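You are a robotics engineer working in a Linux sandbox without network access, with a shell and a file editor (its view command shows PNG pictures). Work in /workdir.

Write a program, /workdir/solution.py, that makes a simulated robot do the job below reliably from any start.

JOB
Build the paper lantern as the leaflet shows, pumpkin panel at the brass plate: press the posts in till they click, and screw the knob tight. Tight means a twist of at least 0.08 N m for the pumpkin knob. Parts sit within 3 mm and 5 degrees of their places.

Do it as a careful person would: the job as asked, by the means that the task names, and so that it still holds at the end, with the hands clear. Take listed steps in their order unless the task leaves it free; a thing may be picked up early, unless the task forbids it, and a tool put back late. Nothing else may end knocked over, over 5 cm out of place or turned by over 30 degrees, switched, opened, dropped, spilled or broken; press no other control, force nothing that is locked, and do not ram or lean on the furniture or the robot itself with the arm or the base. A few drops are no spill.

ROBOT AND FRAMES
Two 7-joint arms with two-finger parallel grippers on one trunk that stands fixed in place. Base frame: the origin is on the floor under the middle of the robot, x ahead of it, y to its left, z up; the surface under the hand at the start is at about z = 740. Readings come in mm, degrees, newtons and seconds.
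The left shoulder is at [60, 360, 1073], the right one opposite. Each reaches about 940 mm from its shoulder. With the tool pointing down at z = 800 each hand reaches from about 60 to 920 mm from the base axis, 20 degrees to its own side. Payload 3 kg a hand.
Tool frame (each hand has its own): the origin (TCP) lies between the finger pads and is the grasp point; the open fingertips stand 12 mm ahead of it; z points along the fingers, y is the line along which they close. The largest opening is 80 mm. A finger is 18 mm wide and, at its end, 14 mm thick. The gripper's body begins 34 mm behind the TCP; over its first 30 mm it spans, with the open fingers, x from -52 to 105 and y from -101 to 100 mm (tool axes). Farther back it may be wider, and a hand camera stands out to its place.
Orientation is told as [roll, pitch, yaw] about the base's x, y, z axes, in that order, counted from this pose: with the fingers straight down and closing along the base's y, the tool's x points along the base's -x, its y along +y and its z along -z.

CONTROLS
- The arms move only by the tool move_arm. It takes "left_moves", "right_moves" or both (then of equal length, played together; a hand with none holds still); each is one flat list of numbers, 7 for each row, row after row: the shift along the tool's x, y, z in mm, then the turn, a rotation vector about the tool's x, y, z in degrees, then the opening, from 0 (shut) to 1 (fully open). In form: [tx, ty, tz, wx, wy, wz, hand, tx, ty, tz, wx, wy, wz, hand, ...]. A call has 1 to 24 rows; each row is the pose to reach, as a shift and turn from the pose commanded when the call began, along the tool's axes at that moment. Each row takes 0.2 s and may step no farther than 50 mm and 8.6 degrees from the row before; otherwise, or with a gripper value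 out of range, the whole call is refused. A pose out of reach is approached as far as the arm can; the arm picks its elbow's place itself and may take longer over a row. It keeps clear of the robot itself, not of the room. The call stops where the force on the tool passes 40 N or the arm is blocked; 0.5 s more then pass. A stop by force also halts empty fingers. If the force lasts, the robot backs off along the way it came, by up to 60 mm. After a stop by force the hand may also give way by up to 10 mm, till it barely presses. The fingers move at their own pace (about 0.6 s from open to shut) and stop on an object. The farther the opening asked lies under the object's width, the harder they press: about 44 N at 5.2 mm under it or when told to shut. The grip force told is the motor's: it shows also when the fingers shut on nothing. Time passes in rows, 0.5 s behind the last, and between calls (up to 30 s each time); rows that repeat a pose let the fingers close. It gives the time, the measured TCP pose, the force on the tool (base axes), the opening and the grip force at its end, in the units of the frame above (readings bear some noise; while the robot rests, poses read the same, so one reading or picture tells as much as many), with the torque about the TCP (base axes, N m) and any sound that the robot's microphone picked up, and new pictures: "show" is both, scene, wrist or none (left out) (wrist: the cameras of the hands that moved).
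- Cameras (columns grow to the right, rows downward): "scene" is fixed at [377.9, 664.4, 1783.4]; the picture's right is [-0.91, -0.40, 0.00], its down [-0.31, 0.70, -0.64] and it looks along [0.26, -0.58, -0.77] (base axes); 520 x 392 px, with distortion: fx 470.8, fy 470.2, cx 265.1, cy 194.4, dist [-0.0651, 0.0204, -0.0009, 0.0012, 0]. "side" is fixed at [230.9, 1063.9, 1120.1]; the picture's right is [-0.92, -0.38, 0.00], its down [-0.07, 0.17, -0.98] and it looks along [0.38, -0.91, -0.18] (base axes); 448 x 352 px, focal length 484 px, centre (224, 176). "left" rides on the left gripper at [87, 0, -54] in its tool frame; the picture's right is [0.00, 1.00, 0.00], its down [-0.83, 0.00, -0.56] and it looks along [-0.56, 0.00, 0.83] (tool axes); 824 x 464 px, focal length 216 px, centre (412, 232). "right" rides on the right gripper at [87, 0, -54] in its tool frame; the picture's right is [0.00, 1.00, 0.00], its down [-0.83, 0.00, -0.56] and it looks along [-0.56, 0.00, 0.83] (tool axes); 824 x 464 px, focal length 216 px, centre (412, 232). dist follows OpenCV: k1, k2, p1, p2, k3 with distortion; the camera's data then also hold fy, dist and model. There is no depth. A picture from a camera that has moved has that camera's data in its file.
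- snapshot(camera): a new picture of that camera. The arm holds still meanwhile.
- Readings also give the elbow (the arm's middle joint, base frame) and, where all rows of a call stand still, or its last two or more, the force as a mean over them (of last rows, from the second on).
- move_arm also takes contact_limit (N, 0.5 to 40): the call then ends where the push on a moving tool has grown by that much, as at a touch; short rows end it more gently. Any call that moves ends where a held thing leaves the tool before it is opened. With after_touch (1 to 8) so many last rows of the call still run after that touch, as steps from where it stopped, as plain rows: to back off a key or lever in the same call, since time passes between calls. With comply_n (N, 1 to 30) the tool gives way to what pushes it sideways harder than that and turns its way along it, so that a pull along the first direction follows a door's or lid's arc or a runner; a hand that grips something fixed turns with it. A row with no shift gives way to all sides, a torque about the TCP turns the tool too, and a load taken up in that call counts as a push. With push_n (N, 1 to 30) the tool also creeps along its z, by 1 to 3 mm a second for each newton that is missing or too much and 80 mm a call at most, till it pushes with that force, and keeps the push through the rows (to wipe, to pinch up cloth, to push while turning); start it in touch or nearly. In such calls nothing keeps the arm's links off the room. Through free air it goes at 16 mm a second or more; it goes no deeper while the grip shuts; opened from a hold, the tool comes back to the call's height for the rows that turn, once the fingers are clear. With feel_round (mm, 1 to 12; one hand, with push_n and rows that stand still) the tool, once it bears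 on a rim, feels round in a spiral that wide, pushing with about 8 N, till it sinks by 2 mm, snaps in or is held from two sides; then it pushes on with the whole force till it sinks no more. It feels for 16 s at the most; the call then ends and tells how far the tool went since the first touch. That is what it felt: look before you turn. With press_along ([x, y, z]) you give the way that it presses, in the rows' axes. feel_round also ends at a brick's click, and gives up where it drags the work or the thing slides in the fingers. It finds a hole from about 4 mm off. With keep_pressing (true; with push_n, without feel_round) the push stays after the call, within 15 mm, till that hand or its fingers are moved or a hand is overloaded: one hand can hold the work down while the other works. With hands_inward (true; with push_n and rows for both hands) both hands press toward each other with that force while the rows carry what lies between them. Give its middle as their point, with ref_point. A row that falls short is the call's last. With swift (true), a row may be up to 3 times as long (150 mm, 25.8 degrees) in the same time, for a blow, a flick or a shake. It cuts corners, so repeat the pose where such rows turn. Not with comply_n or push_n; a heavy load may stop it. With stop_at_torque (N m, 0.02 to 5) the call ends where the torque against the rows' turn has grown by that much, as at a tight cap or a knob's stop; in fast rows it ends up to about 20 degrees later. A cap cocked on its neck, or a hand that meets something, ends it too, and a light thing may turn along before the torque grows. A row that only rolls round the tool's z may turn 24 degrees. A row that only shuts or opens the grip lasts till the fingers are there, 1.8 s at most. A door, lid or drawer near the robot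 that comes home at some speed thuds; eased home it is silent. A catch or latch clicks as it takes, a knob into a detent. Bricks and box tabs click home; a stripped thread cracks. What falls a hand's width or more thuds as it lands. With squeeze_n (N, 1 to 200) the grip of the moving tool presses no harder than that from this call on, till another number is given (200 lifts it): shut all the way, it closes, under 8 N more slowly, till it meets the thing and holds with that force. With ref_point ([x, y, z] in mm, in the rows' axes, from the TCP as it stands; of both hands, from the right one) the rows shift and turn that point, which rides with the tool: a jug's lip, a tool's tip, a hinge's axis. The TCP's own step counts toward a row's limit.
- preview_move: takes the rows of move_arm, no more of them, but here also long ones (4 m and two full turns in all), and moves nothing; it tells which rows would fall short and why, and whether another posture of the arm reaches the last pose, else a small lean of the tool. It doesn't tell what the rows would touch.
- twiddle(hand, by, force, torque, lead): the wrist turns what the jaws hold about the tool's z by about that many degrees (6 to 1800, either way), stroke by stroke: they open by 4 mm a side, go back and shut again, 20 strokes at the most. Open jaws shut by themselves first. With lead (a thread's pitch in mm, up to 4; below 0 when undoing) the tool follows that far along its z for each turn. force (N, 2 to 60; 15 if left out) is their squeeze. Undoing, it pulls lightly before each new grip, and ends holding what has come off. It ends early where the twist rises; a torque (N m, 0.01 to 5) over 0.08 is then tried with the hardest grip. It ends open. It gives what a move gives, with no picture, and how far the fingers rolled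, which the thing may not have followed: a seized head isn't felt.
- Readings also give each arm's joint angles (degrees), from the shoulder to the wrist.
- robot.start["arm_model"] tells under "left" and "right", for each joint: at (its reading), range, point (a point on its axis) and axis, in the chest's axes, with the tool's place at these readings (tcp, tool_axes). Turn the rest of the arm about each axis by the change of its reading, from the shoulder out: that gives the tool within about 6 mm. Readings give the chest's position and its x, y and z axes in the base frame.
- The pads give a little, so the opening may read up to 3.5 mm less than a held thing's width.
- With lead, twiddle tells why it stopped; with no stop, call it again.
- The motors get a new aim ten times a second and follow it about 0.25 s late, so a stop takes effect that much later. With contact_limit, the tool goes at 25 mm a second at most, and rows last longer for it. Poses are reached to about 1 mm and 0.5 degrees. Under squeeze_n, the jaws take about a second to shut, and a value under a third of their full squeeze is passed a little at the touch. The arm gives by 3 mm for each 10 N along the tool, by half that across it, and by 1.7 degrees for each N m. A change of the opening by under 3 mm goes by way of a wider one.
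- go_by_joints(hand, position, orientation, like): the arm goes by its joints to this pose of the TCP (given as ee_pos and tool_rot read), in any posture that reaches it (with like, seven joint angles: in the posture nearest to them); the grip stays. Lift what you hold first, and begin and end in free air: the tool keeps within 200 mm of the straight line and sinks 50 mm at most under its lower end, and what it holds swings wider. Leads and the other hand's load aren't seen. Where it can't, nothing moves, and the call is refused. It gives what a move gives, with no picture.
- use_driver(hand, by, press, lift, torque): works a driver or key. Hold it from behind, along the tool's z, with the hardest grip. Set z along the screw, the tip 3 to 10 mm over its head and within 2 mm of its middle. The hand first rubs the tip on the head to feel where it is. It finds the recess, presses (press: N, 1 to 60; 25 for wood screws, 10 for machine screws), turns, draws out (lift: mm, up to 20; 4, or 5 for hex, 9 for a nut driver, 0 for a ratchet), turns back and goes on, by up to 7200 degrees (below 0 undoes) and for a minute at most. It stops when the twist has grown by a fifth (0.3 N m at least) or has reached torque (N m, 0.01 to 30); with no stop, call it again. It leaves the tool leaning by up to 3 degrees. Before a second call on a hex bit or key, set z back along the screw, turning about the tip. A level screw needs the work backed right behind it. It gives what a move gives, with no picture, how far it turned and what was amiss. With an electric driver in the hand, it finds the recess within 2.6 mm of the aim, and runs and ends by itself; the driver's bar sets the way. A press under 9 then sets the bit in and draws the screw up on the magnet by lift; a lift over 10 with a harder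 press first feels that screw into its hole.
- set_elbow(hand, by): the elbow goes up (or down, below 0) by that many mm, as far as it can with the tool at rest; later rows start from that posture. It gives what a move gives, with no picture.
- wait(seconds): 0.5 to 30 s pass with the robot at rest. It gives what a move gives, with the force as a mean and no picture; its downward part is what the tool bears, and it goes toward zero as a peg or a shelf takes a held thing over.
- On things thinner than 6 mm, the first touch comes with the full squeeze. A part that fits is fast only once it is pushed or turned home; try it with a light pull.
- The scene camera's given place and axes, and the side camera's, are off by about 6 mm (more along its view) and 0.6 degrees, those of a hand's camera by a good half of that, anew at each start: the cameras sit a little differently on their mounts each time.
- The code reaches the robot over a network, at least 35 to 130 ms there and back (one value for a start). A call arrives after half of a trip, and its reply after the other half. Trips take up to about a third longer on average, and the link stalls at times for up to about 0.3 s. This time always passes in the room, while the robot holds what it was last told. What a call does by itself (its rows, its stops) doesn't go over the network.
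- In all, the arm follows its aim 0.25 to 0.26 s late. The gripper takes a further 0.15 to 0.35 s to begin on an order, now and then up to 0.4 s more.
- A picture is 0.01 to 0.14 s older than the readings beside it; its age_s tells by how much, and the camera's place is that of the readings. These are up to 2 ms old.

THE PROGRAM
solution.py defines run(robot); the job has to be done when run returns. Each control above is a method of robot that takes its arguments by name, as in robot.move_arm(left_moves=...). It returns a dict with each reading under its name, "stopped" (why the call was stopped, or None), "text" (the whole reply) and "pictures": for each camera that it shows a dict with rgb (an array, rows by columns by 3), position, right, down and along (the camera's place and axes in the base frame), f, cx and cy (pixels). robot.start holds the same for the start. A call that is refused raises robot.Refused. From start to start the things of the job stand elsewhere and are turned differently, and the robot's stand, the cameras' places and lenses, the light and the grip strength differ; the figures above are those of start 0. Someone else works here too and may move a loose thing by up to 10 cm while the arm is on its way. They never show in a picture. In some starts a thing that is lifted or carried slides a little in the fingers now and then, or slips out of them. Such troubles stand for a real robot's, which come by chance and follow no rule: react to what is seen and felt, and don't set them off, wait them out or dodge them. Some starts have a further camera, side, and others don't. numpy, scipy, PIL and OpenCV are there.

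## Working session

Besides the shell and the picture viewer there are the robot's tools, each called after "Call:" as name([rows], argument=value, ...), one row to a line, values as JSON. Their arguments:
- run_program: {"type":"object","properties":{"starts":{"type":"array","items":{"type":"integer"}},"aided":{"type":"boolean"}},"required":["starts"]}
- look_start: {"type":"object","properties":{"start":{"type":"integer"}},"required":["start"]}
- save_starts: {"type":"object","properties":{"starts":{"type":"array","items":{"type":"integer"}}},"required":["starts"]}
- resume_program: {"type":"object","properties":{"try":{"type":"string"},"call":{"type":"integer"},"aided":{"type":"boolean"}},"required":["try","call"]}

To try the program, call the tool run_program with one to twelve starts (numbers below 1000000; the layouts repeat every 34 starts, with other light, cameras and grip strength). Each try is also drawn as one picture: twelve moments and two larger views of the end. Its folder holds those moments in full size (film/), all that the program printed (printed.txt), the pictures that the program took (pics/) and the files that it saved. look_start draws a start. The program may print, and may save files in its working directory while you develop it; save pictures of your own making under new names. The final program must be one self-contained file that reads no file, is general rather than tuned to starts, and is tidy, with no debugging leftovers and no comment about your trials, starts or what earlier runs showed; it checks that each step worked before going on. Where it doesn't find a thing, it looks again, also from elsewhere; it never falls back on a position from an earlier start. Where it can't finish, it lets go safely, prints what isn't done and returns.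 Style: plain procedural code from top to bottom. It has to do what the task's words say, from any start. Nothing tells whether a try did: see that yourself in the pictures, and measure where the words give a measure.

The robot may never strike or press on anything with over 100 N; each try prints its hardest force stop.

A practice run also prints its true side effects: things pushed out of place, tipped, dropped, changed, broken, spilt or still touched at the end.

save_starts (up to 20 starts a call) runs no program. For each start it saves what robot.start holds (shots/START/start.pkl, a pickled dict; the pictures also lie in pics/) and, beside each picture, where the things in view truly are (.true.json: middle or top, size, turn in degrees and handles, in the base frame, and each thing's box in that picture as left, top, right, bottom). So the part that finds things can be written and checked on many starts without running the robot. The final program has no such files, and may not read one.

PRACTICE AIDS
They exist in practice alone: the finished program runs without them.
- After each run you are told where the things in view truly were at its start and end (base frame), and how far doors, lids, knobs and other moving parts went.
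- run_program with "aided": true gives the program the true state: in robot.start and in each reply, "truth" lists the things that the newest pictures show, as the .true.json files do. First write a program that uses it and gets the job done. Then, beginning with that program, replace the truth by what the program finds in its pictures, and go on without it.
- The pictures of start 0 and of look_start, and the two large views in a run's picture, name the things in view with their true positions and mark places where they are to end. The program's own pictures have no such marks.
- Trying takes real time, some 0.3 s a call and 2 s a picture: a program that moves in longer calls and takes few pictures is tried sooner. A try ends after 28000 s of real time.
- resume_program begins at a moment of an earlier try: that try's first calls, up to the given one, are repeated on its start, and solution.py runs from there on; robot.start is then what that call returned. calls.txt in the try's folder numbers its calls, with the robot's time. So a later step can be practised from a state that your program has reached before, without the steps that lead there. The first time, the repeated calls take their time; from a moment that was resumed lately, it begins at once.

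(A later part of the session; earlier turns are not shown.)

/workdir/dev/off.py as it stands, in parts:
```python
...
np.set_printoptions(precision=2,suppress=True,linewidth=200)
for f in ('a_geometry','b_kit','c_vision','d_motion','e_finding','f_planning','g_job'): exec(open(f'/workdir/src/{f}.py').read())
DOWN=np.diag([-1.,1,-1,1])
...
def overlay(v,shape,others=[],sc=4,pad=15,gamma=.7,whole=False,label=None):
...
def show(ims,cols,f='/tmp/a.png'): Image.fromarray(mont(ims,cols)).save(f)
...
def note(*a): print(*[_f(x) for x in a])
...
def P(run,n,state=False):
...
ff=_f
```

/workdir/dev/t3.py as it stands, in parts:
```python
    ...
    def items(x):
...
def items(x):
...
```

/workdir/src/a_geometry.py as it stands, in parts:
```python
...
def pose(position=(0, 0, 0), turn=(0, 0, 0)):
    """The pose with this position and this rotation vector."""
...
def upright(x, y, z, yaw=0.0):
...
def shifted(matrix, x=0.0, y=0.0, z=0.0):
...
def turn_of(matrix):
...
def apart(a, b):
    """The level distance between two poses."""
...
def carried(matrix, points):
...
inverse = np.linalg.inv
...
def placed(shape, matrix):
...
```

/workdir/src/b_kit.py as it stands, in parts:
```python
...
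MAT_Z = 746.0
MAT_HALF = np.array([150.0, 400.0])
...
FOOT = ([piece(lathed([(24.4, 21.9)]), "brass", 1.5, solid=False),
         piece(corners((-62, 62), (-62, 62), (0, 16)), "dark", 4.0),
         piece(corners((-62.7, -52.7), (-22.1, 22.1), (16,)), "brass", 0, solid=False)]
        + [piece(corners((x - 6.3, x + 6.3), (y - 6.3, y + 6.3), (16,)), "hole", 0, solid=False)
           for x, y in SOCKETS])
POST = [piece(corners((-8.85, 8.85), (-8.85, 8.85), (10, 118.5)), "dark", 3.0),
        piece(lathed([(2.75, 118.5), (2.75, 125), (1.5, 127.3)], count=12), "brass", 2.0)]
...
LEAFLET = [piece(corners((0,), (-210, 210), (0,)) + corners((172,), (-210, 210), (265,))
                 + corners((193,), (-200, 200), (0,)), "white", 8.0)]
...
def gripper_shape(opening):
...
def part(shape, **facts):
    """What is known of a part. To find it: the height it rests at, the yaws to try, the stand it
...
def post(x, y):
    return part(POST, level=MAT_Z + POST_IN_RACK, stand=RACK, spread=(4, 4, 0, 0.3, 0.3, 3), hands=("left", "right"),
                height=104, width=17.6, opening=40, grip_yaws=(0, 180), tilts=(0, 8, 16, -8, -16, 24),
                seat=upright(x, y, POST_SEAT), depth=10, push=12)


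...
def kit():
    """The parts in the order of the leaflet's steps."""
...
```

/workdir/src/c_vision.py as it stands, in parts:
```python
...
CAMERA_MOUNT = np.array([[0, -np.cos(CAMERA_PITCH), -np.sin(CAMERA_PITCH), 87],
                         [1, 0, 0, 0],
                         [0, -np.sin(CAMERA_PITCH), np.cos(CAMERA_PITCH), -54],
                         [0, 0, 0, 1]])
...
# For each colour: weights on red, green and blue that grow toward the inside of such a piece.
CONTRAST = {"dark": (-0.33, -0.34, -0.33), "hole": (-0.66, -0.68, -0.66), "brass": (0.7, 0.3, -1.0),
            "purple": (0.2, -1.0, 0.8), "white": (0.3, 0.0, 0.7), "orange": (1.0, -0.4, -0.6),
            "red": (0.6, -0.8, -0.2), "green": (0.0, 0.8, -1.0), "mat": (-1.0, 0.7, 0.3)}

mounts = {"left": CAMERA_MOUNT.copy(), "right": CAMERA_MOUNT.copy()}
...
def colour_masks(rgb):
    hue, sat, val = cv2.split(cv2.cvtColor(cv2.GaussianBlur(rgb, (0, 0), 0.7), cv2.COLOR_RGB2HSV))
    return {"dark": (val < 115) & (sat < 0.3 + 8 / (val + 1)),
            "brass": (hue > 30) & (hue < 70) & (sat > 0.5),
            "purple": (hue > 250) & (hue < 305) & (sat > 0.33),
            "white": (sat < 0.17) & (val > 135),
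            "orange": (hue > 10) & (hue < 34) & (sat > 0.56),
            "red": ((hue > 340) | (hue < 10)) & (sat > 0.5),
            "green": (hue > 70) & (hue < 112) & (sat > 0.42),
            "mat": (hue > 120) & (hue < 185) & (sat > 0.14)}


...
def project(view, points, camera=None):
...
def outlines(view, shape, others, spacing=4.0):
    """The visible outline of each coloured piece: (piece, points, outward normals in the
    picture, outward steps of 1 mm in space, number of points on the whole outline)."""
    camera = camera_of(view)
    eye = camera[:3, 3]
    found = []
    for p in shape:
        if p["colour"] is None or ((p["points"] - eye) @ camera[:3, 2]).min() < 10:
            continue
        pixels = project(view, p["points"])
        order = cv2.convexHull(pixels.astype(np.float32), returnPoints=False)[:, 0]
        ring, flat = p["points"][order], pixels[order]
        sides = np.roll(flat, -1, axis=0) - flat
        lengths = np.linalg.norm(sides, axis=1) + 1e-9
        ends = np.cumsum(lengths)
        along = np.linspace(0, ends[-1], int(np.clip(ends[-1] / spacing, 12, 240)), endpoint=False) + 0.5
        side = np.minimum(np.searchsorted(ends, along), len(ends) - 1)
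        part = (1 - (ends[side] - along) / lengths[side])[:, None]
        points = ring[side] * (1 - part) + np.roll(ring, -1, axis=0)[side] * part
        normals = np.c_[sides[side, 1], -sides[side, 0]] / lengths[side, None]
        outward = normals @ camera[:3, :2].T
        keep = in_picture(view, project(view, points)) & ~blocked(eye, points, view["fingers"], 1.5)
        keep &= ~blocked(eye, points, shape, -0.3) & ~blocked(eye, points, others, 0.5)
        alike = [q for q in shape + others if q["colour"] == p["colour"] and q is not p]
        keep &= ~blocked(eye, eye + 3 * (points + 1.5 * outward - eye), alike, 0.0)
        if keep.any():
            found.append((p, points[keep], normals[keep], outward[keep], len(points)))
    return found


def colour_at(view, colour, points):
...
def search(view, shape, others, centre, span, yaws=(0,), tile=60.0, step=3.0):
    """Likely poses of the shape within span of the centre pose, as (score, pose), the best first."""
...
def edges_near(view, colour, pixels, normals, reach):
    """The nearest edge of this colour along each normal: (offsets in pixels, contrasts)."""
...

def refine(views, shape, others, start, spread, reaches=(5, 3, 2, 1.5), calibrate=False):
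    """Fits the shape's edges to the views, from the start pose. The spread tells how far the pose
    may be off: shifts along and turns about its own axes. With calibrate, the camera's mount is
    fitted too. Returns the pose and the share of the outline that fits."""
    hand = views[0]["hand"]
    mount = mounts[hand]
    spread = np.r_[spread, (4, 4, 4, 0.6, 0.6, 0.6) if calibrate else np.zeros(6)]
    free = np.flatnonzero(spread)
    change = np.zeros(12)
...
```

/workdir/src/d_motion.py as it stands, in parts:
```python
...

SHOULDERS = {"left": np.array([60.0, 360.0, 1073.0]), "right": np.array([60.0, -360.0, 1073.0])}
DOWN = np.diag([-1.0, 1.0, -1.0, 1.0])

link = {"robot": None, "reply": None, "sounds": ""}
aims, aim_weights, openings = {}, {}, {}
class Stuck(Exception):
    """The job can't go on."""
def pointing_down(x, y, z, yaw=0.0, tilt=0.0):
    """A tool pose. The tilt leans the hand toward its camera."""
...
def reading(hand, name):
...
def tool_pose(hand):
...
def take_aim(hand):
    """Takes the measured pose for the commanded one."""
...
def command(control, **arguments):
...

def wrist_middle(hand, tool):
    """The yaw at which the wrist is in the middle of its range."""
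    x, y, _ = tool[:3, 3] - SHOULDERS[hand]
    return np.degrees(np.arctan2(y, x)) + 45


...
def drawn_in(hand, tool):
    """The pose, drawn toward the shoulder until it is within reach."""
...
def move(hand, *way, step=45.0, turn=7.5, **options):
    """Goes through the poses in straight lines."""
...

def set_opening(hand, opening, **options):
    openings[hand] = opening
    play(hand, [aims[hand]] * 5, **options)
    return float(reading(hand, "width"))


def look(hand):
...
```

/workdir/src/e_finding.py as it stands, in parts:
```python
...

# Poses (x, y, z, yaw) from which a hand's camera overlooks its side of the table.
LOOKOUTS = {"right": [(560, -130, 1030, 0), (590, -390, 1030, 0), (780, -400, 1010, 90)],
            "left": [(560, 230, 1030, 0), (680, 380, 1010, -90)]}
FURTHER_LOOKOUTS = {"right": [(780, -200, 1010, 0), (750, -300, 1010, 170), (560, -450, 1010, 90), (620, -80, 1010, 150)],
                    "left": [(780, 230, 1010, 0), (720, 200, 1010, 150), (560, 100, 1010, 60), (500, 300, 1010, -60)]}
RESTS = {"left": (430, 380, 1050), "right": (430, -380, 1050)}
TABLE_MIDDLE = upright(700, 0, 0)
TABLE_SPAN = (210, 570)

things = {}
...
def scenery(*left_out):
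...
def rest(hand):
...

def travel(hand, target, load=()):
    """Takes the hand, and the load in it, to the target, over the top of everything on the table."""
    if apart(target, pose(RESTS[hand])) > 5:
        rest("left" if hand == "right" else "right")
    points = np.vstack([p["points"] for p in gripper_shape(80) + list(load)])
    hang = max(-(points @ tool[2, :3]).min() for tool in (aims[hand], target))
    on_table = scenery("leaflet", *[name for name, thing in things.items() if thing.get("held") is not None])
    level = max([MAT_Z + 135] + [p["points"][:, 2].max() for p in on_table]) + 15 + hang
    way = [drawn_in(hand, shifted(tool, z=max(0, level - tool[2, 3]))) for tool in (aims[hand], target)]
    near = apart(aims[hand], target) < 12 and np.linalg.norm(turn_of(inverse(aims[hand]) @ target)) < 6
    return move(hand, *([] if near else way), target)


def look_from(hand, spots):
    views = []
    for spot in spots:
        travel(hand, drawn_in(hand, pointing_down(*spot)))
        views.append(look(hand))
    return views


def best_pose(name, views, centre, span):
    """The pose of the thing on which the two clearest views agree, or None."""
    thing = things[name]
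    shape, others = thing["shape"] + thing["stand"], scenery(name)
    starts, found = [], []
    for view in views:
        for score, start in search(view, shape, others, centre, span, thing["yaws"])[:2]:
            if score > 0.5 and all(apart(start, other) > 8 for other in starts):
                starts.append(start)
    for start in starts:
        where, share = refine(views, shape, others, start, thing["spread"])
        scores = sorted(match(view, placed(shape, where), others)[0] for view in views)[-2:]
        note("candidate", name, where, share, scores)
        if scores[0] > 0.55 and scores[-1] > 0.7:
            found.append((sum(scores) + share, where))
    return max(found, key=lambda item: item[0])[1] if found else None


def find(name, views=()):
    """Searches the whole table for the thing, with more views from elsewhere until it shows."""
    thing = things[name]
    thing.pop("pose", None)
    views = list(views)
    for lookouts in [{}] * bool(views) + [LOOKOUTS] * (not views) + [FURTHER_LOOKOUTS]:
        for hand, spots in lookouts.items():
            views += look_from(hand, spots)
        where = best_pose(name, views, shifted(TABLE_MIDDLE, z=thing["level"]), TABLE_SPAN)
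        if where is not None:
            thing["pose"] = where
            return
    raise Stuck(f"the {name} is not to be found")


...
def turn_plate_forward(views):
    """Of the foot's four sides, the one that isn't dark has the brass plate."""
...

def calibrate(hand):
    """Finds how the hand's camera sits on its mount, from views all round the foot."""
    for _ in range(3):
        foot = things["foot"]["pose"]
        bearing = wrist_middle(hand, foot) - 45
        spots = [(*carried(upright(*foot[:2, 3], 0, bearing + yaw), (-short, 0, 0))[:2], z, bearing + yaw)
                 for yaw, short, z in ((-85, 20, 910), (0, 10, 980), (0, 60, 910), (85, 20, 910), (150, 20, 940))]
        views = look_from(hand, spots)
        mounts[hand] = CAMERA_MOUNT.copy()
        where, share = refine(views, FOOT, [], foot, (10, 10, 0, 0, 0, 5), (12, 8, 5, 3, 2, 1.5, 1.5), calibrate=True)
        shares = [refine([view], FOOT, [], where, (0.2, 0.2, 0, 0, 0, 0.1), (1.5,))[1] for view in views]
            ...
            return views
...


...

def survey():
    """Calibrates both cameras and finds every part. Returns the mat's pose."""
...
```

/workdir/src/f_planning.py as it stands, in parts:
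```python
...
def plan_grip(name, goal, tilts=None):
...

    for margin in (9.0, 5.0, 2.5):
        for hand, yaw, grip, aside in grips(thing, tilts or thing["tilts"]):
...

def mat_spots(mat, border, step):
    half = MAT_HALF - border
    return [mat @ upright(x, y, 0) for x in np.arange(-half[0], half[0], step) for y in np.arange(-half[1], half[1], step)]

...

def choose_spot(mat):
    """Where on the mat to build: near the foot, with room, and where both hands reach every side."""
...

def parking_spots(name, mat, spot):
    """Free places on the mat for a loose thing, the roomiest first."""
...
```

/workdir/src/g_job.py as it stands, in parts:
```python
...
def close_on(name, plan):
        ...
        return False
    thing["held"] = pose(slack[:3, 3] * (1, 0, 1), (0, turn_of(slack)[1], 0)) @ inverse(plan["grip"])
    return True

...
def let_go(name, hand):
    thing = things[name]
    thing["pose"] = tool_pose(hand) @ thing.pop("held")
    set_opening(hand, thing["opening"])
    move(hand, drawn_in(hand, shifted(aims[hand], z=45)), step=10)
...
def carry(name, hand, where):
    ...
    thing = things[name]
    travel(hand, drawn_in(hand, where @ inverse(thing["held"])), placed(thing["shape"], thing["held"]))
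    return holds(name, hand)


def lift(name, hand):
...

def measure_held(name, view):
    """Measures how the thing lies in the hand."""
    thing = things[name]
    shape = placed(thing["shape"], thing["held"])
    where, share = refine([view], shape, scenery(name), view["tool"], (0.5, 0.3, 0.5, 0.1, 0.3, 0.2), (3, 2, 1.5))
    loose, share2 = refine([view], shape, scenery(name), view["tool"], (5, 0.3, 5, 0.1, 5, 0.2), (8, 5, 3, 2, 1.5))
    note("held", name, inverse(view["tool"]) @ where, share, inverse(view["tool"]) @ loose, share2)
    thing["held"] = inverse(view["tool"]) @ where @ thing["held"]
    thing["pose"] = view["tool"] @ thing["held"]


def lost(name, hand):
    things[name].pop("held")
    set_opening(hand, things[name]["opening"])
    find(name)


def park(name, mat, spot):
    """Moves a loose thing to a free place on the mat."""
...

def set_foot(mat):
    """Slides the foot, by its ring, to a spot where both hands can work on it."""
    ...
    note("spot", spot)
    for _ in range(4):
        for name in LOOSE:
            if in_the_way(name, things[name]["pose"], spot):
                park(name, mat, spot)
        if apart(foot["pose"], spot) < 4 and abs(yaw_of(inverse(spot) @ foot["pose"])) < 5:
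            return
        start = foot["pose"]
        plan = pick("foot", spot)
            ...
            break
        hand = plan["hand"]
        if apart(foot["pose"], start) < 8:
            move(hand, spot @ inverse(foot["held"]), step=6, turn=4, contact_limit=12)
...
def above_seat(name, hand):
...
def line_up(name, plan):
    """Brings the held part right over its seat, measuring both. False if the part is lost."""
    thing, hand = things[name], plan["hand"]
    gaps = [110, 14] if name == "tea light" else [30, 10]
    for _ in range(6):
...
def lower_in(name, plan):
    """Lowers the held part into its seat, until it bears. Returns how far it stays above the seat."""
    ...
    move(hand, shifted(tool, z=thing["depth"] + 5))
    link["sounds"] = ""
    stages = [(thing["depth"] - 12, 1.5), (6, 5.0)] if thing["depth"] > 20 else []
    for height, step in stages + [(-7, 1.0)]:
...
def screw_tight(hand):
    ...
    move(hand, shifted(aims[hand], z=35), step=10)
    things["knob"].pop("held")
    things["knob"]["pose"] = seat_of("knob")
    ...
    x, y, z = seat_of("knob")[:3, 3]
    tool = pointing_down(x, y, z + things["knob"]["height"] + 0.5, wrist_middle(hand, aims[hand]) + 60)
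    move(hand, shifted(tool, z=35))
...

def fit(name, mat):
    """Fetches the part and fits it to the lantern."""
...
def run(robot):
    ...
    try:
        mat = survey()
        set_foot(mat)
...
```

View /tmp/a.png

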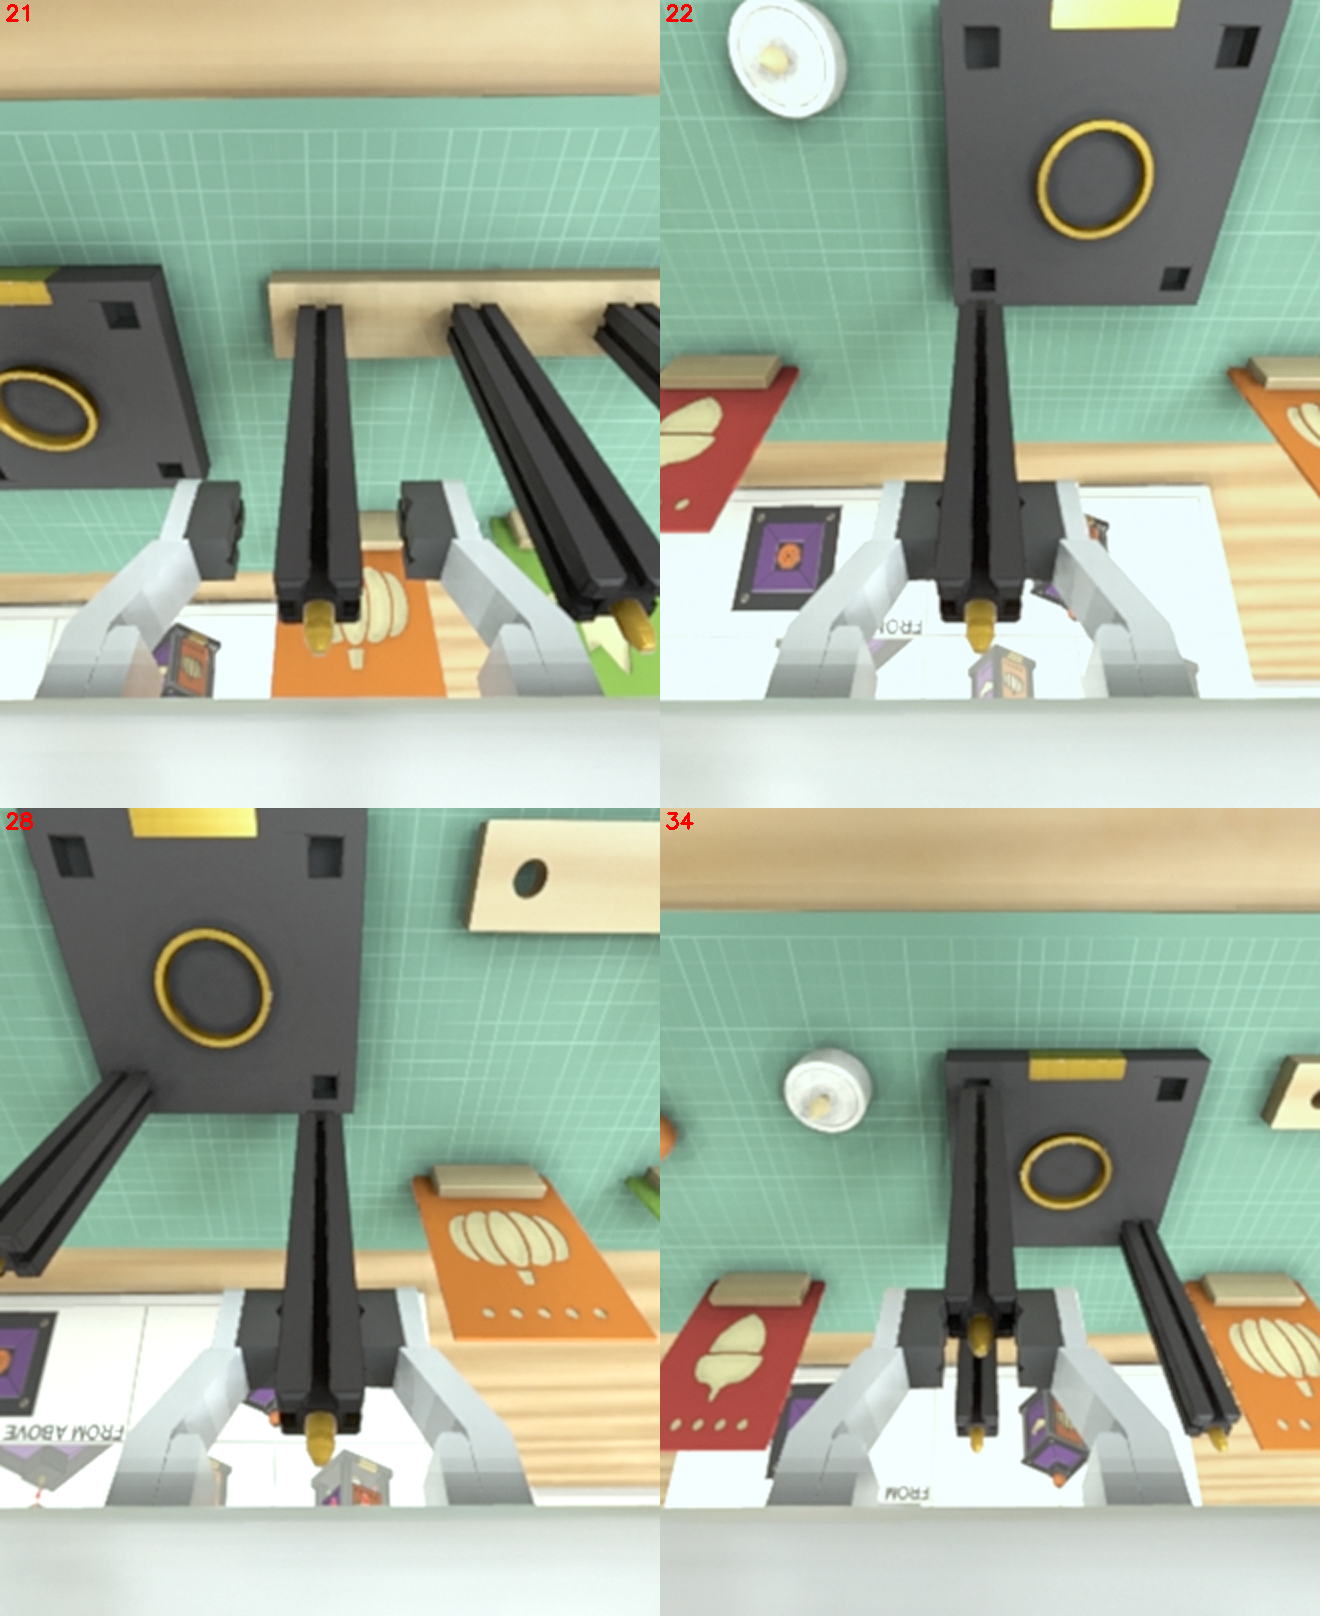

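```bash
cd /workdir; cp -r src /tmp/src_v1; python - <<'E'
import re
def sub(f,a,b,n=1):
    s=open(f).read(); assert s.count(a)>=1,(f,a); open(f,'w').write(s.replace(a,b) if n==0 else s.replace(a,b,n))
B,C,D,Ee,F,G=[f'src/{x}.py' for x in ('b_kit','c_vision','d_motion','e_finding','f_planning','g_job')]
sub(B,'(10, 118.5)), "dark", 3.0)','(10, 118.5)), "black", 3.0)')
sub(B,'height=104, width=17.6','height=98, width=17.6')
sub(C,'''CONTRAST = {"dark": (-0.33, -0.34, -0.33), "hole": (-0.66, -0.68, -0.66), "brass": (0.7, 0.3, -1.0),
            "purple": (0.2, -1.0, 0.8), "white": (0.3, 0.0, 0.7), "orange": (1.0, -0.4, -0.6),
            "red": (0.6, -0.8, -0.2), "green": (0.0, 0.8, -1.0), "mat": (-1.0, 0.7, 0.3)}
''','''CONTRAST = {"dark": (-0.33, -0.34, -0.33), "black": (-0.66, -0.68, -0.66), "brass": (0.7, 0.3, -1.0),
            "purple": (0.2, -1.0, 0.8), "white": (0.3, 0.0, 0.7), "orange": (1.0, -0.4, -0.6),
            "red": (0.6, -0.8, -0.2), "green": (0.0, 0.8, -1.0)}
''')
sub(B,'(16,)), "hole", 0','(16,)), "black", 0')
sub(C,'''    return {"dark": (val < 115) & (sat < 0.3 + 8 / (val + 1)),
''','''    dark = (val < 115) & (sat < 0.3 + 8 / (val + 1))
    return {"dark": dark, "black": dark,
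''')
sub(C,'''        alike = [q for q in shape + others if q["colour"] == p["colour"] and q is not p]
''','''        alike = [q for q in shape + others if q is not p
                 and (q["colour"] == p["colour"] or (p["colour"], q["colour"]) == ("dark", "black"))]
''')
sub(D,'''SHOULDERS = {"left": np.array([60.0, 360.0, 1073.0]), "right": np.array([60.0, -360.0, 1073.0])}
''','''SHOULDERS = {"left": np.array([60.0, 360.0, 1073.0]), "right": np.array([60.0, -360.0, 1073.0])}
MIRROR = {"left": -1, "right": 1}
''')
sub(D,'''def wrist_middle(hand, tool):
    """The yaw at which the wrist is in the middle of its range."""
    x, y, _ = tool[:3, 3] - SHOULDERS[hand]
    return np.degrees(np.arctan2(y, x)) + 45
''','''def bearing(hand, where):
    x, y, _ = where[:3, 3] - SHOULDERS[hand]
    return np.degrees(np.arctan2(y, x))


def wrist_middle(hand, tool):
    """The yaw at which the wrist is in the middle of its range."""
    return bearing(hand, tool) + 45 * MIRROR[hand]
''')
sub(D,'''def set_opening(''','''def raise_elbow(hand):
    """Puts the elbow back on top where it has swung out, so that it keeps off the room."""
    wrist = aims[hand] @ pose((0, 0, -207))
    aside = carried(upright(0, 0, 0, -bearing(hand, wrist)), reading(hand, "elbow") - SHOULDERS[hand])[1]
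    if abs(aside) > 45:
        before = reading(hand, "elbow"), tool_pose(hand), link["reply"][hand + "_joint angles"]
        command("set_elbow", hand=hand, by=150)
        note("elbow", hand, aside, *before, reading(hand, "elbow"), tool_pose(hand), link["reply"][hand + "_joint angles"])
        take_aim(hand)


def set_opening(''')
sub(Ee,'''# Poses (x, y, z, yaw) from which a hand's camera overlooks its side of the table.
LOOKOUTS = {"right": [(560, -130, 1030, 0), (590, -390, 1030, 0), (780, -400, 1010, 90)],
            "left": [(560, 230, 1030, 0), (680, 380, 1010, -90)]}
FURTHER_LOOKOUTS = {"right": [(780, -200, 1010, 0), (750, -300, 1010, 170), (560, -450, 1010, 90), (620, -80, 1010, 150)],
                    "left": [(780, 230, 1010, 0), (720, 200, 1010, 150), (560, 100, 1010, 60), (500, 300, 1010, -60)]}
RESTS = {"left": (430, 380, 1050), "right": (430, -380, 1050)}
TABLE_MIDDLE = upright(700, 0, 0)
TABLE_SPAN = (210, 570)
''','''# Poses (x, y, z, yaw), counted from the mat's middle, from which the right hand's camera overlooks
# its side of the table. The left hand's are their mirror images.
LOOKOUTS = [(50, -330, 265, 90), (-150, -330, 285, 0), (-170, -130, 285, 0)]
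FURTHER_LOOKOUTS = [(50, -200, 265, 0), (-130, -330, 265, 90), (-90, -80, 265, 130), (-200, -200, 265, -45)]
FIRST_LOOKOUTS = [(560, -130, 1030, 0), (480, -200, 1100, 0), (640, -250, 1050, 45)]
RESTS = {"left": (430, 340, 1060), "right": (430, -340, 1060)}
TABLE_SPAN = (210, 510)
''')
sub(Ee,'''def travel(hand, target, load=()):
    """Takes the hand, and the load in it, to the target, over the top of everything on the table."""
    if apart(target, pose(RESTS[hand])) > 5:
        rest("left" if hand == "right" else "right")
    points = np.vstack([p["points"] for p in gripper_shape(80) + list(load)])
    hang = max(-(points @ tool[2, :3]).min() for tool in (aims[hand], target))
    on_table = scenery("leaflet", *[name for name, thing in things.items() if thing.get("held") is not None])
    level = max([MAT_Z + 135] + [p["points"][:, 2].max() for p in on_table]) + 15 + hang
    way = [drawn_in(hand, shifted(tool, z=max(0, level - tool[2, 3]))) for tool in (aims[hand], target)]
    near = apart(aims[hand], target) < 12 and np.linalg.norm(turn_of(inverse(aims[hand]) @ target)) < 6
    return move(hand, *([] if near else way), target)


def look_from(hand, spots):
    views = []
    for spot in spots:
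        travel(hand, drawn_in(hand, pointing_down(*spot)))
        views.append(look(hand))
    return views
''','''def travel(hand, target):
    """Takes the hand, and what it holds, to the target, over the top of everything on the table."""
    if apart(target, pose(RESTS[hand])) > 5:
        rest("left" if hand == "right" else "right")
    if apart(aims[hand], target) > 12 or np.linalg.norm(turn_of(inverse(aims[hand]) @ target)) > 6:
        held = [name for name, thing in things.items() if thing.get("hand") == hand]
        load = [p for name in held for p in placed(things[name]["shape"], things[name]["held"])]
        points = np.vstack([p["points"] for p in gripper_shape(80) + load])
        hang = max(-(points @ tool[2, :3]).min() for tool in (aims[hand], target)) + (35 if held else 15)
        level = max([MAT_Z + 130] + [p["points"][:, 2].max() for p in scenery("leaflet", *held)]) + hang
        if not move(hand, *[drawn_in(hand, shifted(t, z=max(0, level - t[2, 3]))) for t in (aims[hand], target)]):
            return False
        raise_elbow(hand)
    return move(hand, target)


def look_from(hand, tool):
    travel(hand, drawn_in(hand, tool))
    return look(hand)


def overlook(hand, spots):
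    side = MIRROR[hand]
    return [look_from(hand, things["mat"]["pose"] @ pointing_down(x, side * y, z, side * yaw)) for x, y, z, yaw in spots]
''')
sub(Ee,'''        where, share = refine(views, shape, others, start, thing["spread"])
''','''        where, share = refine(views, shape, others, start, thing["spread"], (8, 5, 3, 2, 1.5))
''')
sub(Ee,'''    for lookouts in [{}] * bool(views) + [LOOKOUTS] * (not views) + [FURTHER_LOOKOUTS]:
        for hand, spots in lookouts.items():
            views += look_from(hand, spots)
        where = best_pose(name, views, shifted(TABLE_MIDDLE, z=thing["level"]), TABLE_SPAN)
''','''    for spots in ([] if views else LOOKOUTS, FURTHER_LOOKOUTS):
        views += overlook("right", spots) + overlook("left", spots)
        where = best_pose(name, views, upright(*things["mat"]["pose"][:2, 3], thing["level"]), TABLE_SPAN)
''')
s=open(Ee).read(); i=s.index('def calibrate(hand)')
s=s[:i]+'''def calibrate(hand, wide_views):
    """Finds how the hand's camera sits on its mount, from views all round the foot."""
    for _ in range(3):
        foot = things["foot"]["pose"]
        views = [look_from(hand, upright(*foot[:2, 3], MAT_Z, bearing(hand, foot) + MIRROR[hand] * yaw)
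                           @ pointing_down(-short, 0, z))
                 for yaw, short, z in ((-70, 20, 165), (0, 10, 235), (0, 60, 165), (110, 20, 165))]
        mounts[hand] = CAMERA_MOUNT.copy()
        where, share = refine(views + wide_views, FOOT, [], foot, (10, 10, 0, 0, 0, 5), (12, 8, 5, 3, 2, 1.5, 1.5),
                              calibrate=True)
        shares = [refine([view], FOOT, [], where, (0.2, 0.2, 0, 0, 0, 0.1), (1.5,))[1] for view in views + wide_views]
        note("calibrate", hand, where, share, shares, inverse(CAMERA_MOUNT) @ mounts[hand])
        if min(shares[:4]) > 0.45:
            things["foot"]["pose"] = where
            return
        wide_views = overlook(hand, LOOKOUTS)
        find("foot", wide_views)
        turn_plate_forward(wide_views)
    raise Stuck(f"the {hand} camera's views of the foot don't agree")


def find_mat(views):
    """The pose of the cutting mat, from the ground that shows its colour, or None."""
    xs, ys = np.arange(400, 1050, 3.0), np.arange(-700, 700, 3.0)
    ground = np.stack([*np.meshgrid(xs, ys, indexing="ij"), np.full((len(xs), len(ys)), MAT_Z)], axis=-1)
    green = np.any([colour_at(view, "mat", ground) for view in views], axis=0).astype(np.uint8)
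    green = cv2.morphologyEx(green, cv2.MORPH_OPEN, np.ones((7, 7)))
    if not green.any():
        return None
    middle, size, angle = cv2.minAreaRect(ground[green > 0][:, :2].astype(np.float32))
    note("mat", middle, size, angle)
    return upright(*middle, MAT_Z, (angle + 45) % 90 - 45) if np.allclose(sorted(size), 2 * MAT_HALF, atol=50) else None


def survey():
    """Calibrates both cameras and finds the mat, the leaflet and every part."""
    views = []
    for spot in FIRST_LOOKOUTS:
        views.append(look_from("right", pointing_down(*spot)))
        mat = find_mat(views)
        if mat is not None:
            break
    else:
        raise Stuck("the mat is not to be found")
    things.update(kit(), mat=part([], pose=mat), stands=part([], pose=np.eye(4)))
    views = overlook("right", LOOKOUTS)
    find("foot", views)
    turn_plate_forward(views)
    calibrate("right", views)
    views += overlook("left", LOOKOUTS)
    calibrate("left", views[len(LOOKOUTS):])
    closer = find_mat(views)
    things["mat"]["pose"] = mat = mat if closer is None else closer
    leaflets = [item for view in views for item in search(view, LEAFLET, [], mat @ upright(200, 0, -6), (90, 330))[:1]]
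    if leaflets:
        things["leaflet"] = part(LEAFLET, pose=max(leaflets, key=lambda item: item[0])[1])
        note("leaflet", things["leaflet"]["pose"], [s for s, _ in leaflets])
    for name in sorted(list(kit())[1:], key=lambda name: -np.ptp(things[name]["shape"][0]["points"], axis=0).sum()):
        find(name, views)
        note("found", name, things[name]["pose"])
        things["stands"]["shape"] += placed(things[name]["stand"], things[name]["pose"])
        things[name]["stand"] = []
    posts = [name for name in things if name.startswith("post")]
    for name, where in zip(posts, sorted((things[name]["pose"] for name in posts), key=lambda p: p[1, 3])):
        things[name]["pose"] = where
'''
open(Ee,'w').write(s)
sub(F,'for margin in (9.0, 5.0, 2.5):','for margin in (9.0, 4.0, 2.0):')
sub(F,'''def mat_spots(mat, border, step):
    half = MAT_HALF - border
''','''def mat_spots(border, step):
    mat, half = things["mat"]["pose"], MAT_HALF - border
''')
sub(F,'choose_spot(mat)','choose_spot()'); sub(F,'mat_spots(mat, ','mat_spots(',0); sub(F,'parking_spots(name, mat, spot)','parking_spots(name, spot)')
for a,b in (('park(name, mat, ','park(name, '),('parking_spots(name, mat, ','parking_spots(name, '),('set_foot(mat)','set_foot()'),('choose_spot(mat)','choose_spot()'),('fit(name, mat)','fit(name)'),('mat = survey()','survey()')): sub(G,a,b,0)
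sub(G,'''    thing["held"] = pose(slack[:3, 3] * (1, 0, 1), (0, turn_of(slack)[1], 0)) @ inverse(plan["grip"])
''','''    thing.update(hand=hand, held=pose(slack[:3, 3] * (1, 0, 1), (0, turn_of(slack)[1], 0)) @ inverse(plan["grip"]))
''')
sub(G,'''    thing["pose"] = tool_pose(hand) @ thing.pop("held")
''','''    thing.update(hand=None, pose=tool_pose(hand) @ thing["held"])
''')
sub(G,''', placed(thing["shape"], thing["held"]))
    return holds''',''')
    return holds''')
sub(G,'things[name].pop("held")','things[name]["hand"] = None\n    note("LOST", name)\n    look(hand)')
sub(G,'things["knob"].pop("held")','things["knob"]["hand"] = None')
s=open(G).read(); i=s.index('def measure_held'); j=s.index('def lost(')
s=s[:i]+'''def measure_held(name, view):
    """Measures how the thing lies in the hand, where it may have slid down or swung."""
    thing, tool = things[name], view["tool"]
    shape, others = placed(thing["shape"], thing["held"]), scenery(name)
    where, share = refine([view], shape, others, tool, (0.5, 0.3, 0.5, 0.1, 0.3, 0.2), (3, 2, 1.5))
    starts = [shifted(tool, z=-drop) @ pose(turn=(0, swing, 0)) for drop in range(0, 40, 2) for swing in range(-9, 10, 3)]
    starts.sort(key=lambda start: -edge_share(view, placed(shape, start), others))
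    slid, better = max((refine([view], shape, others, start, (2, 0.3, 3, 0.1, 2, 0.2), (5, 3, 2, 1.5))
                        for start in starts[:4]), key=lambda fit: fit[1])
    note("held", name, inverse(tool) @ where, share, inverse(tool) @ slid, better)
    if better > share + 0.12:
        note("SLID", name)
        where = slid
    thing["held"] = inverse(tool) @ where @ thing["held"]
    thing["pose"] = tool @ thing["held"]


'''+s[j:]
open(G,'w').write(s)
sub(C,'''def refine(''','''def edge_share(view, shape, others):
    """How well the outline of each piece lies on edges in the picture, from 0 to 1."""
    shares = [0.0]
    for p, points, normals, _, _ in outlines(view, shape, others):
        offsets, contrast = edges_near(view, p["colour"], project(view, points), normals, 3)
        shares.append(np.mean(np.clip((contrast - 8) / 25, 0, 1) * np.exp(-(offsets / 2) ** 2)))
    return np.sum(shares) / max(1, len(shares) - 1)


def refine(''')
sub(G,'[110, 14] if name == "tea light" else [30, 10]','[125, 30] if name == "tea light" else [42, 10]')
sub(G,'wrist_middle(hand, aims[hand]) + 60','wrist_middle(hand, aims[hand]) + 40')
sub(G,'''        for _ in range(4):
            if not line_up(name, plan):
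                break
            if lower_in(name, plan) < (12 if name == "knob" else 2.5):
                break
''','''        for _ in range(4):
            if not line_up(name, plan) or lower_in(name, plan) < (12 if name == "knob" else 2.5):
                break
            measure_held(name, look(hand))
            if above_seat(name, hand) < (12 if name == "knob" else 2.5):
                break
''')
sub(G,'''    link["sounds"] = ""
    stages''','''    stages''')
sub(G,'''        hand = plan["hand"]
        if not lift(name, hand):''','''        hand, link["sounds"] = plan["hand"], ""
        if not lift(name, hand):''')
E
cd dev; cat > x.py <<'E'
from off import *
import time
K=kit()
for n,name in ((22,'post 1'),(23,'post 1'),(28,'post 2'),(29,'post 2'),(34,'post 3'),(35,'post 3')):
    v=P(13,n,True); things[name]['shape']=POST; things['foot']['shape']=FOOT+[dict(p,colour='black' if p['colour']=='dark' else p['colour']) for p in things['foot']['shape'][7:]]
    t=time.time(); measure_held(name,v); print(time.time()-t, [(t['centre']) for t in v['truth'] if 'post' in t['name']], ff(things[name]['pose']))
E
python x.py
```

```text
held post 1 <-0.1 0.0 -0.1|0.0 -0.0 -0.0> 0.84 <-2.5 -0.0 0.4|0.0 2.9 -0.0> 0.90
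2.0414884090423584 [[640.0, 385.0, 812.0], [640.0, 323.0, 812.0], [640.0, 261.0, 812.0], [728.0, 25.0, 856.0]] <727.9 25.4 792.8|-0.1 0.1 0.3>
held post 1 <-0.0 0.0 0.0|0.0 -0.0 -0.0> 0.76 <-1.6 0.0 0.1|0.0 2.5 0.0> 0.83
2.096280097961426 [[640.0, 385.0, 812.0], [640.0, 323.0, 812.0], [640.0, 261.0, 812.0], [728.0, 26.0, 836.0]] <728.7 26.5 772.3|-0.2 0.1 0.3>
held post 2 <-0.1 -0.0 -0.2|0.1 -0.0 -0.0> 0.78 <-2.2 -0.0 0.1|0.0 2.9 -0.0> 0.92
SLID post 2
2.1224582195281982 [[640.0, 385.0, 812.0], [640.0, 323.0, 812.0], [728.0, 118.0, 858.0], [728.0, 26.0, 816.0]] <725.1 118.7 793.9|-0.1 2.8 0.6>
held post 2 <-0.1 0.0 -0.0|0.0 0.0 -0.0> 0.81 <0.6 0.0 -0.6|0.0 -1.7 -0.0> 0.82
2.0966429710388184 [[640.0, 385.0, 812.0], [640.0, 323.0, 812.0], [728.0, 120.0, 837.0], [728.0, 26.0, 816.0]] <727.7 120.0 773.7|-0.2 -0.1 0.6>
held post 3 <-0.1 0.0 -0.2|0.0 0.0 0.0> 0.50 <-0.2 0.0 22.6|0.0 3.5 0.0> 0.77
SLID post 3
2.1532838344573975 [[640.0, 385.0, 812.0], [635.0, 28.0, 831.0], [728.0, 120.0, 816.0], [728.0, 26.0, 816.0]] <628.7 27.7 767.8|-0.1 3.3 0.3>
held post 3 <0.1 0.1 -0.0|-0.0 0.0 0.0> 0.42 <0.2 0.1 21.5|-0.0 0.0 0.0> 0.71
SLID post 3
2.0852997303009033 [[640.0, 385.0, 812.0], [634.0, 26.0, 816.0], [728.0, 120.0, 816.0], [728.0, 26.0, 816.0]] <634.0 25.4 753.3|-0.1 -0.2 0.2>
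```

```bash
cd /workdir/dev; cat > x.py <<'E'
from off import *
ims=[]
for n,name in ((21,'post 1'),(22,'post 1'),(23,'post 1'),(29,'post 2'),(33,'post 3')):
    v=P(13,n,True); th=things[name]
    M=v['tool']@th['held'] if th.get('held') is not None else th['pose']
    sh=placed(POST,M)
    for p,Pt,nn,*_ in outlines(v,sh,[])[:1]:
        px=project(v,Pt); off,c=edges_near(v,p['colour'],px,nn,3)
        L_=carried(inverse(M),Pt)
        print(n)
        for sel,lab in ((abs(nn[:,0])>.9)&(nn[:,0]>0),'R'),((abs(nn[:,0])>.9)&(nn[:,0]<0),'L'),(nn[:,1]<-.9,'bot'),(nn[:,1]>.9,'top'):
            print(lab,' '.join(f"{l[2]:.0f}:{o:.2f}({k:.0f})" for l,o,k in list(zip(L_[sel],off[sel],c[sel]))[::3 if len(lab)==1 else 1]))
    ims.append(overlay(v,sh,[],sc=6,gamma=.5))
show(ims,5)
E
python x.py
```

```text
21
R 119:0.52(228) 119:-0.01(309) 10:0.18(112) 20:0.13(128) 29:0.22(143) 39:0.04(174) 49:0.42(91) 58:0.35(107) 68:0.28(137) 77:0.10(154) 87:0.13(164) 97:0.31(187) 106:0.30(148) 116:0.47(130)
L 119:0.03(300) 118:-0.38(244) 113:-0.02(175) 104:-0.04(193) 94:-0.23(198) 85:0.06(172) 75:-0.20(149) 66:-0.18(144) 56:-0.24(128) 46:0.08(95) 37:0.12(103) 27:0.15(60) 18:-0.08(59)
bot 10:0.30(183) 10:0.44(156) 10:-1.78(107) 10:0.44(107) 10:0.42(166)
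top 118:1.23(294) 118:1.24(259) 118:1.45(171) 119:1.61(64) 119:1.52(157) 119:1.57(153) 119:0.44(67)
22
R 118:0.52(162) 118:-0.21(362) 10:-0.28(28) 20:-0.30(127) 29:-0.12(142) 39:-0.27(156) 49:-0.15(183) 58:-0.05(185) 68:-0.06(168) 77:0.05(180) 87:0.12(204)
L 118:-0.96(370) 118:-0.89(365) 88:-0.07(194) 79:-0.24(174) 69:-0.25(181) 59:-0.20(176) 50:-0.03(161) 40:0.12(170) 31:0.06(162) 21:0.13(138) 12:0.42(62)
bot 10:0.17(25) 10:2.34(28) 10:2.27(42) 10:2.47(30) 10:0.05(15)
top 118:1.29(371) 118:1.32(381) 118:1.50(284) 118:1.57(227) 118:1.30(380) 118:1.28(381) 118:0.45(160)
23
R 118:0.39(195) 119:-0.21(376) 10:0.40(16) 20:0.32(19) 29:0.08(99) 39:-0.15(128) 49:-0.13(161) 58:0.11(192) 68:-0.04(192) 77:0.09(178) 87:0.12(211)
L 118:-0.79(384) 118:-0.70(403) 88:0.04(184) 78:-0.16(164) 69:-0.18(171) 59:-0.17(174) 50:0.04(157) 40:0.15(149) 31:0.12(123) 21:-2.61(1) 11:1.78(8)
bot 10:2.52(13) 10:-5.00(0) 10:-2.29(20) 10:-5.00(0) 10:-5.00(0)
top 118:1.19(413) 119:1.22(428) 119:1.36(326) 118:1.37(245) 118:1.17(428) 119:1.17(424) 119:0.23(199)
29
R 119:0.19(363) 118:-0.08(365) 12:0.01(23) 21:0.09(23) 31:-0.12(146) 40:-0.21(180) 50:-0.27(192) 59:-0.02(167) 68:0.08(152) 78:0.13(138) 87:0.19(169)
L 119:-0.97(109) 119:-0.89(77) 85:-0.23(166) 76:-0.15(158) 66:-0.07(152) 57:-0.12(150) 48:-0.16(139) 38:0.21(132) 29:0.29(92) 19:2.06(6)
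bot 10:2.86(16) 10:2.61(17) 10:-4.50(0) 10:-2.57(21) 10:-5.00(0) 10:0.53(14)
top 118:0.96(389) 118:0.95(390) 118:1.11(297) 119:1.48(216) 119:-2.26(18) 119:1.17(95) 119:-4.50(0)
33
R 119:0.19(215) 119:-0.38(339) 13:0.02(170) 22:0.13(152) 32:0.09(141) 41:0.05(194) 50:0.23(103) 60:0.11(110) 69:0.14(128) 78:0.21(154) 88:0.17(188) 97:0.02(198) 106:0.18(155) 116:0.17(137)
L 119:-0.29(235) 118:-0.32(233) 114:-0.03(188) 105:-0.09(203) 96:-0.20(189) 86:0.05(168) 77:-0.15(148) 68:-0.03(161) 58:-0.05(111) 49:0.03(77) 40:0.07(94) 30:0.40(61) 21:0.09(63) 12:-0.22(138)
bot 10:0.28(200) 10:0.30(192) 10:-2.19(129) 10:-0.10(117) 10:0.27(214) 10:0.36(138)
top 118:1.48(302) 118:1.49(285) 118:1.68(130) 118:2.16(41) 119:1.70(162) 118:1.63(174) 119:1.16(220)
```

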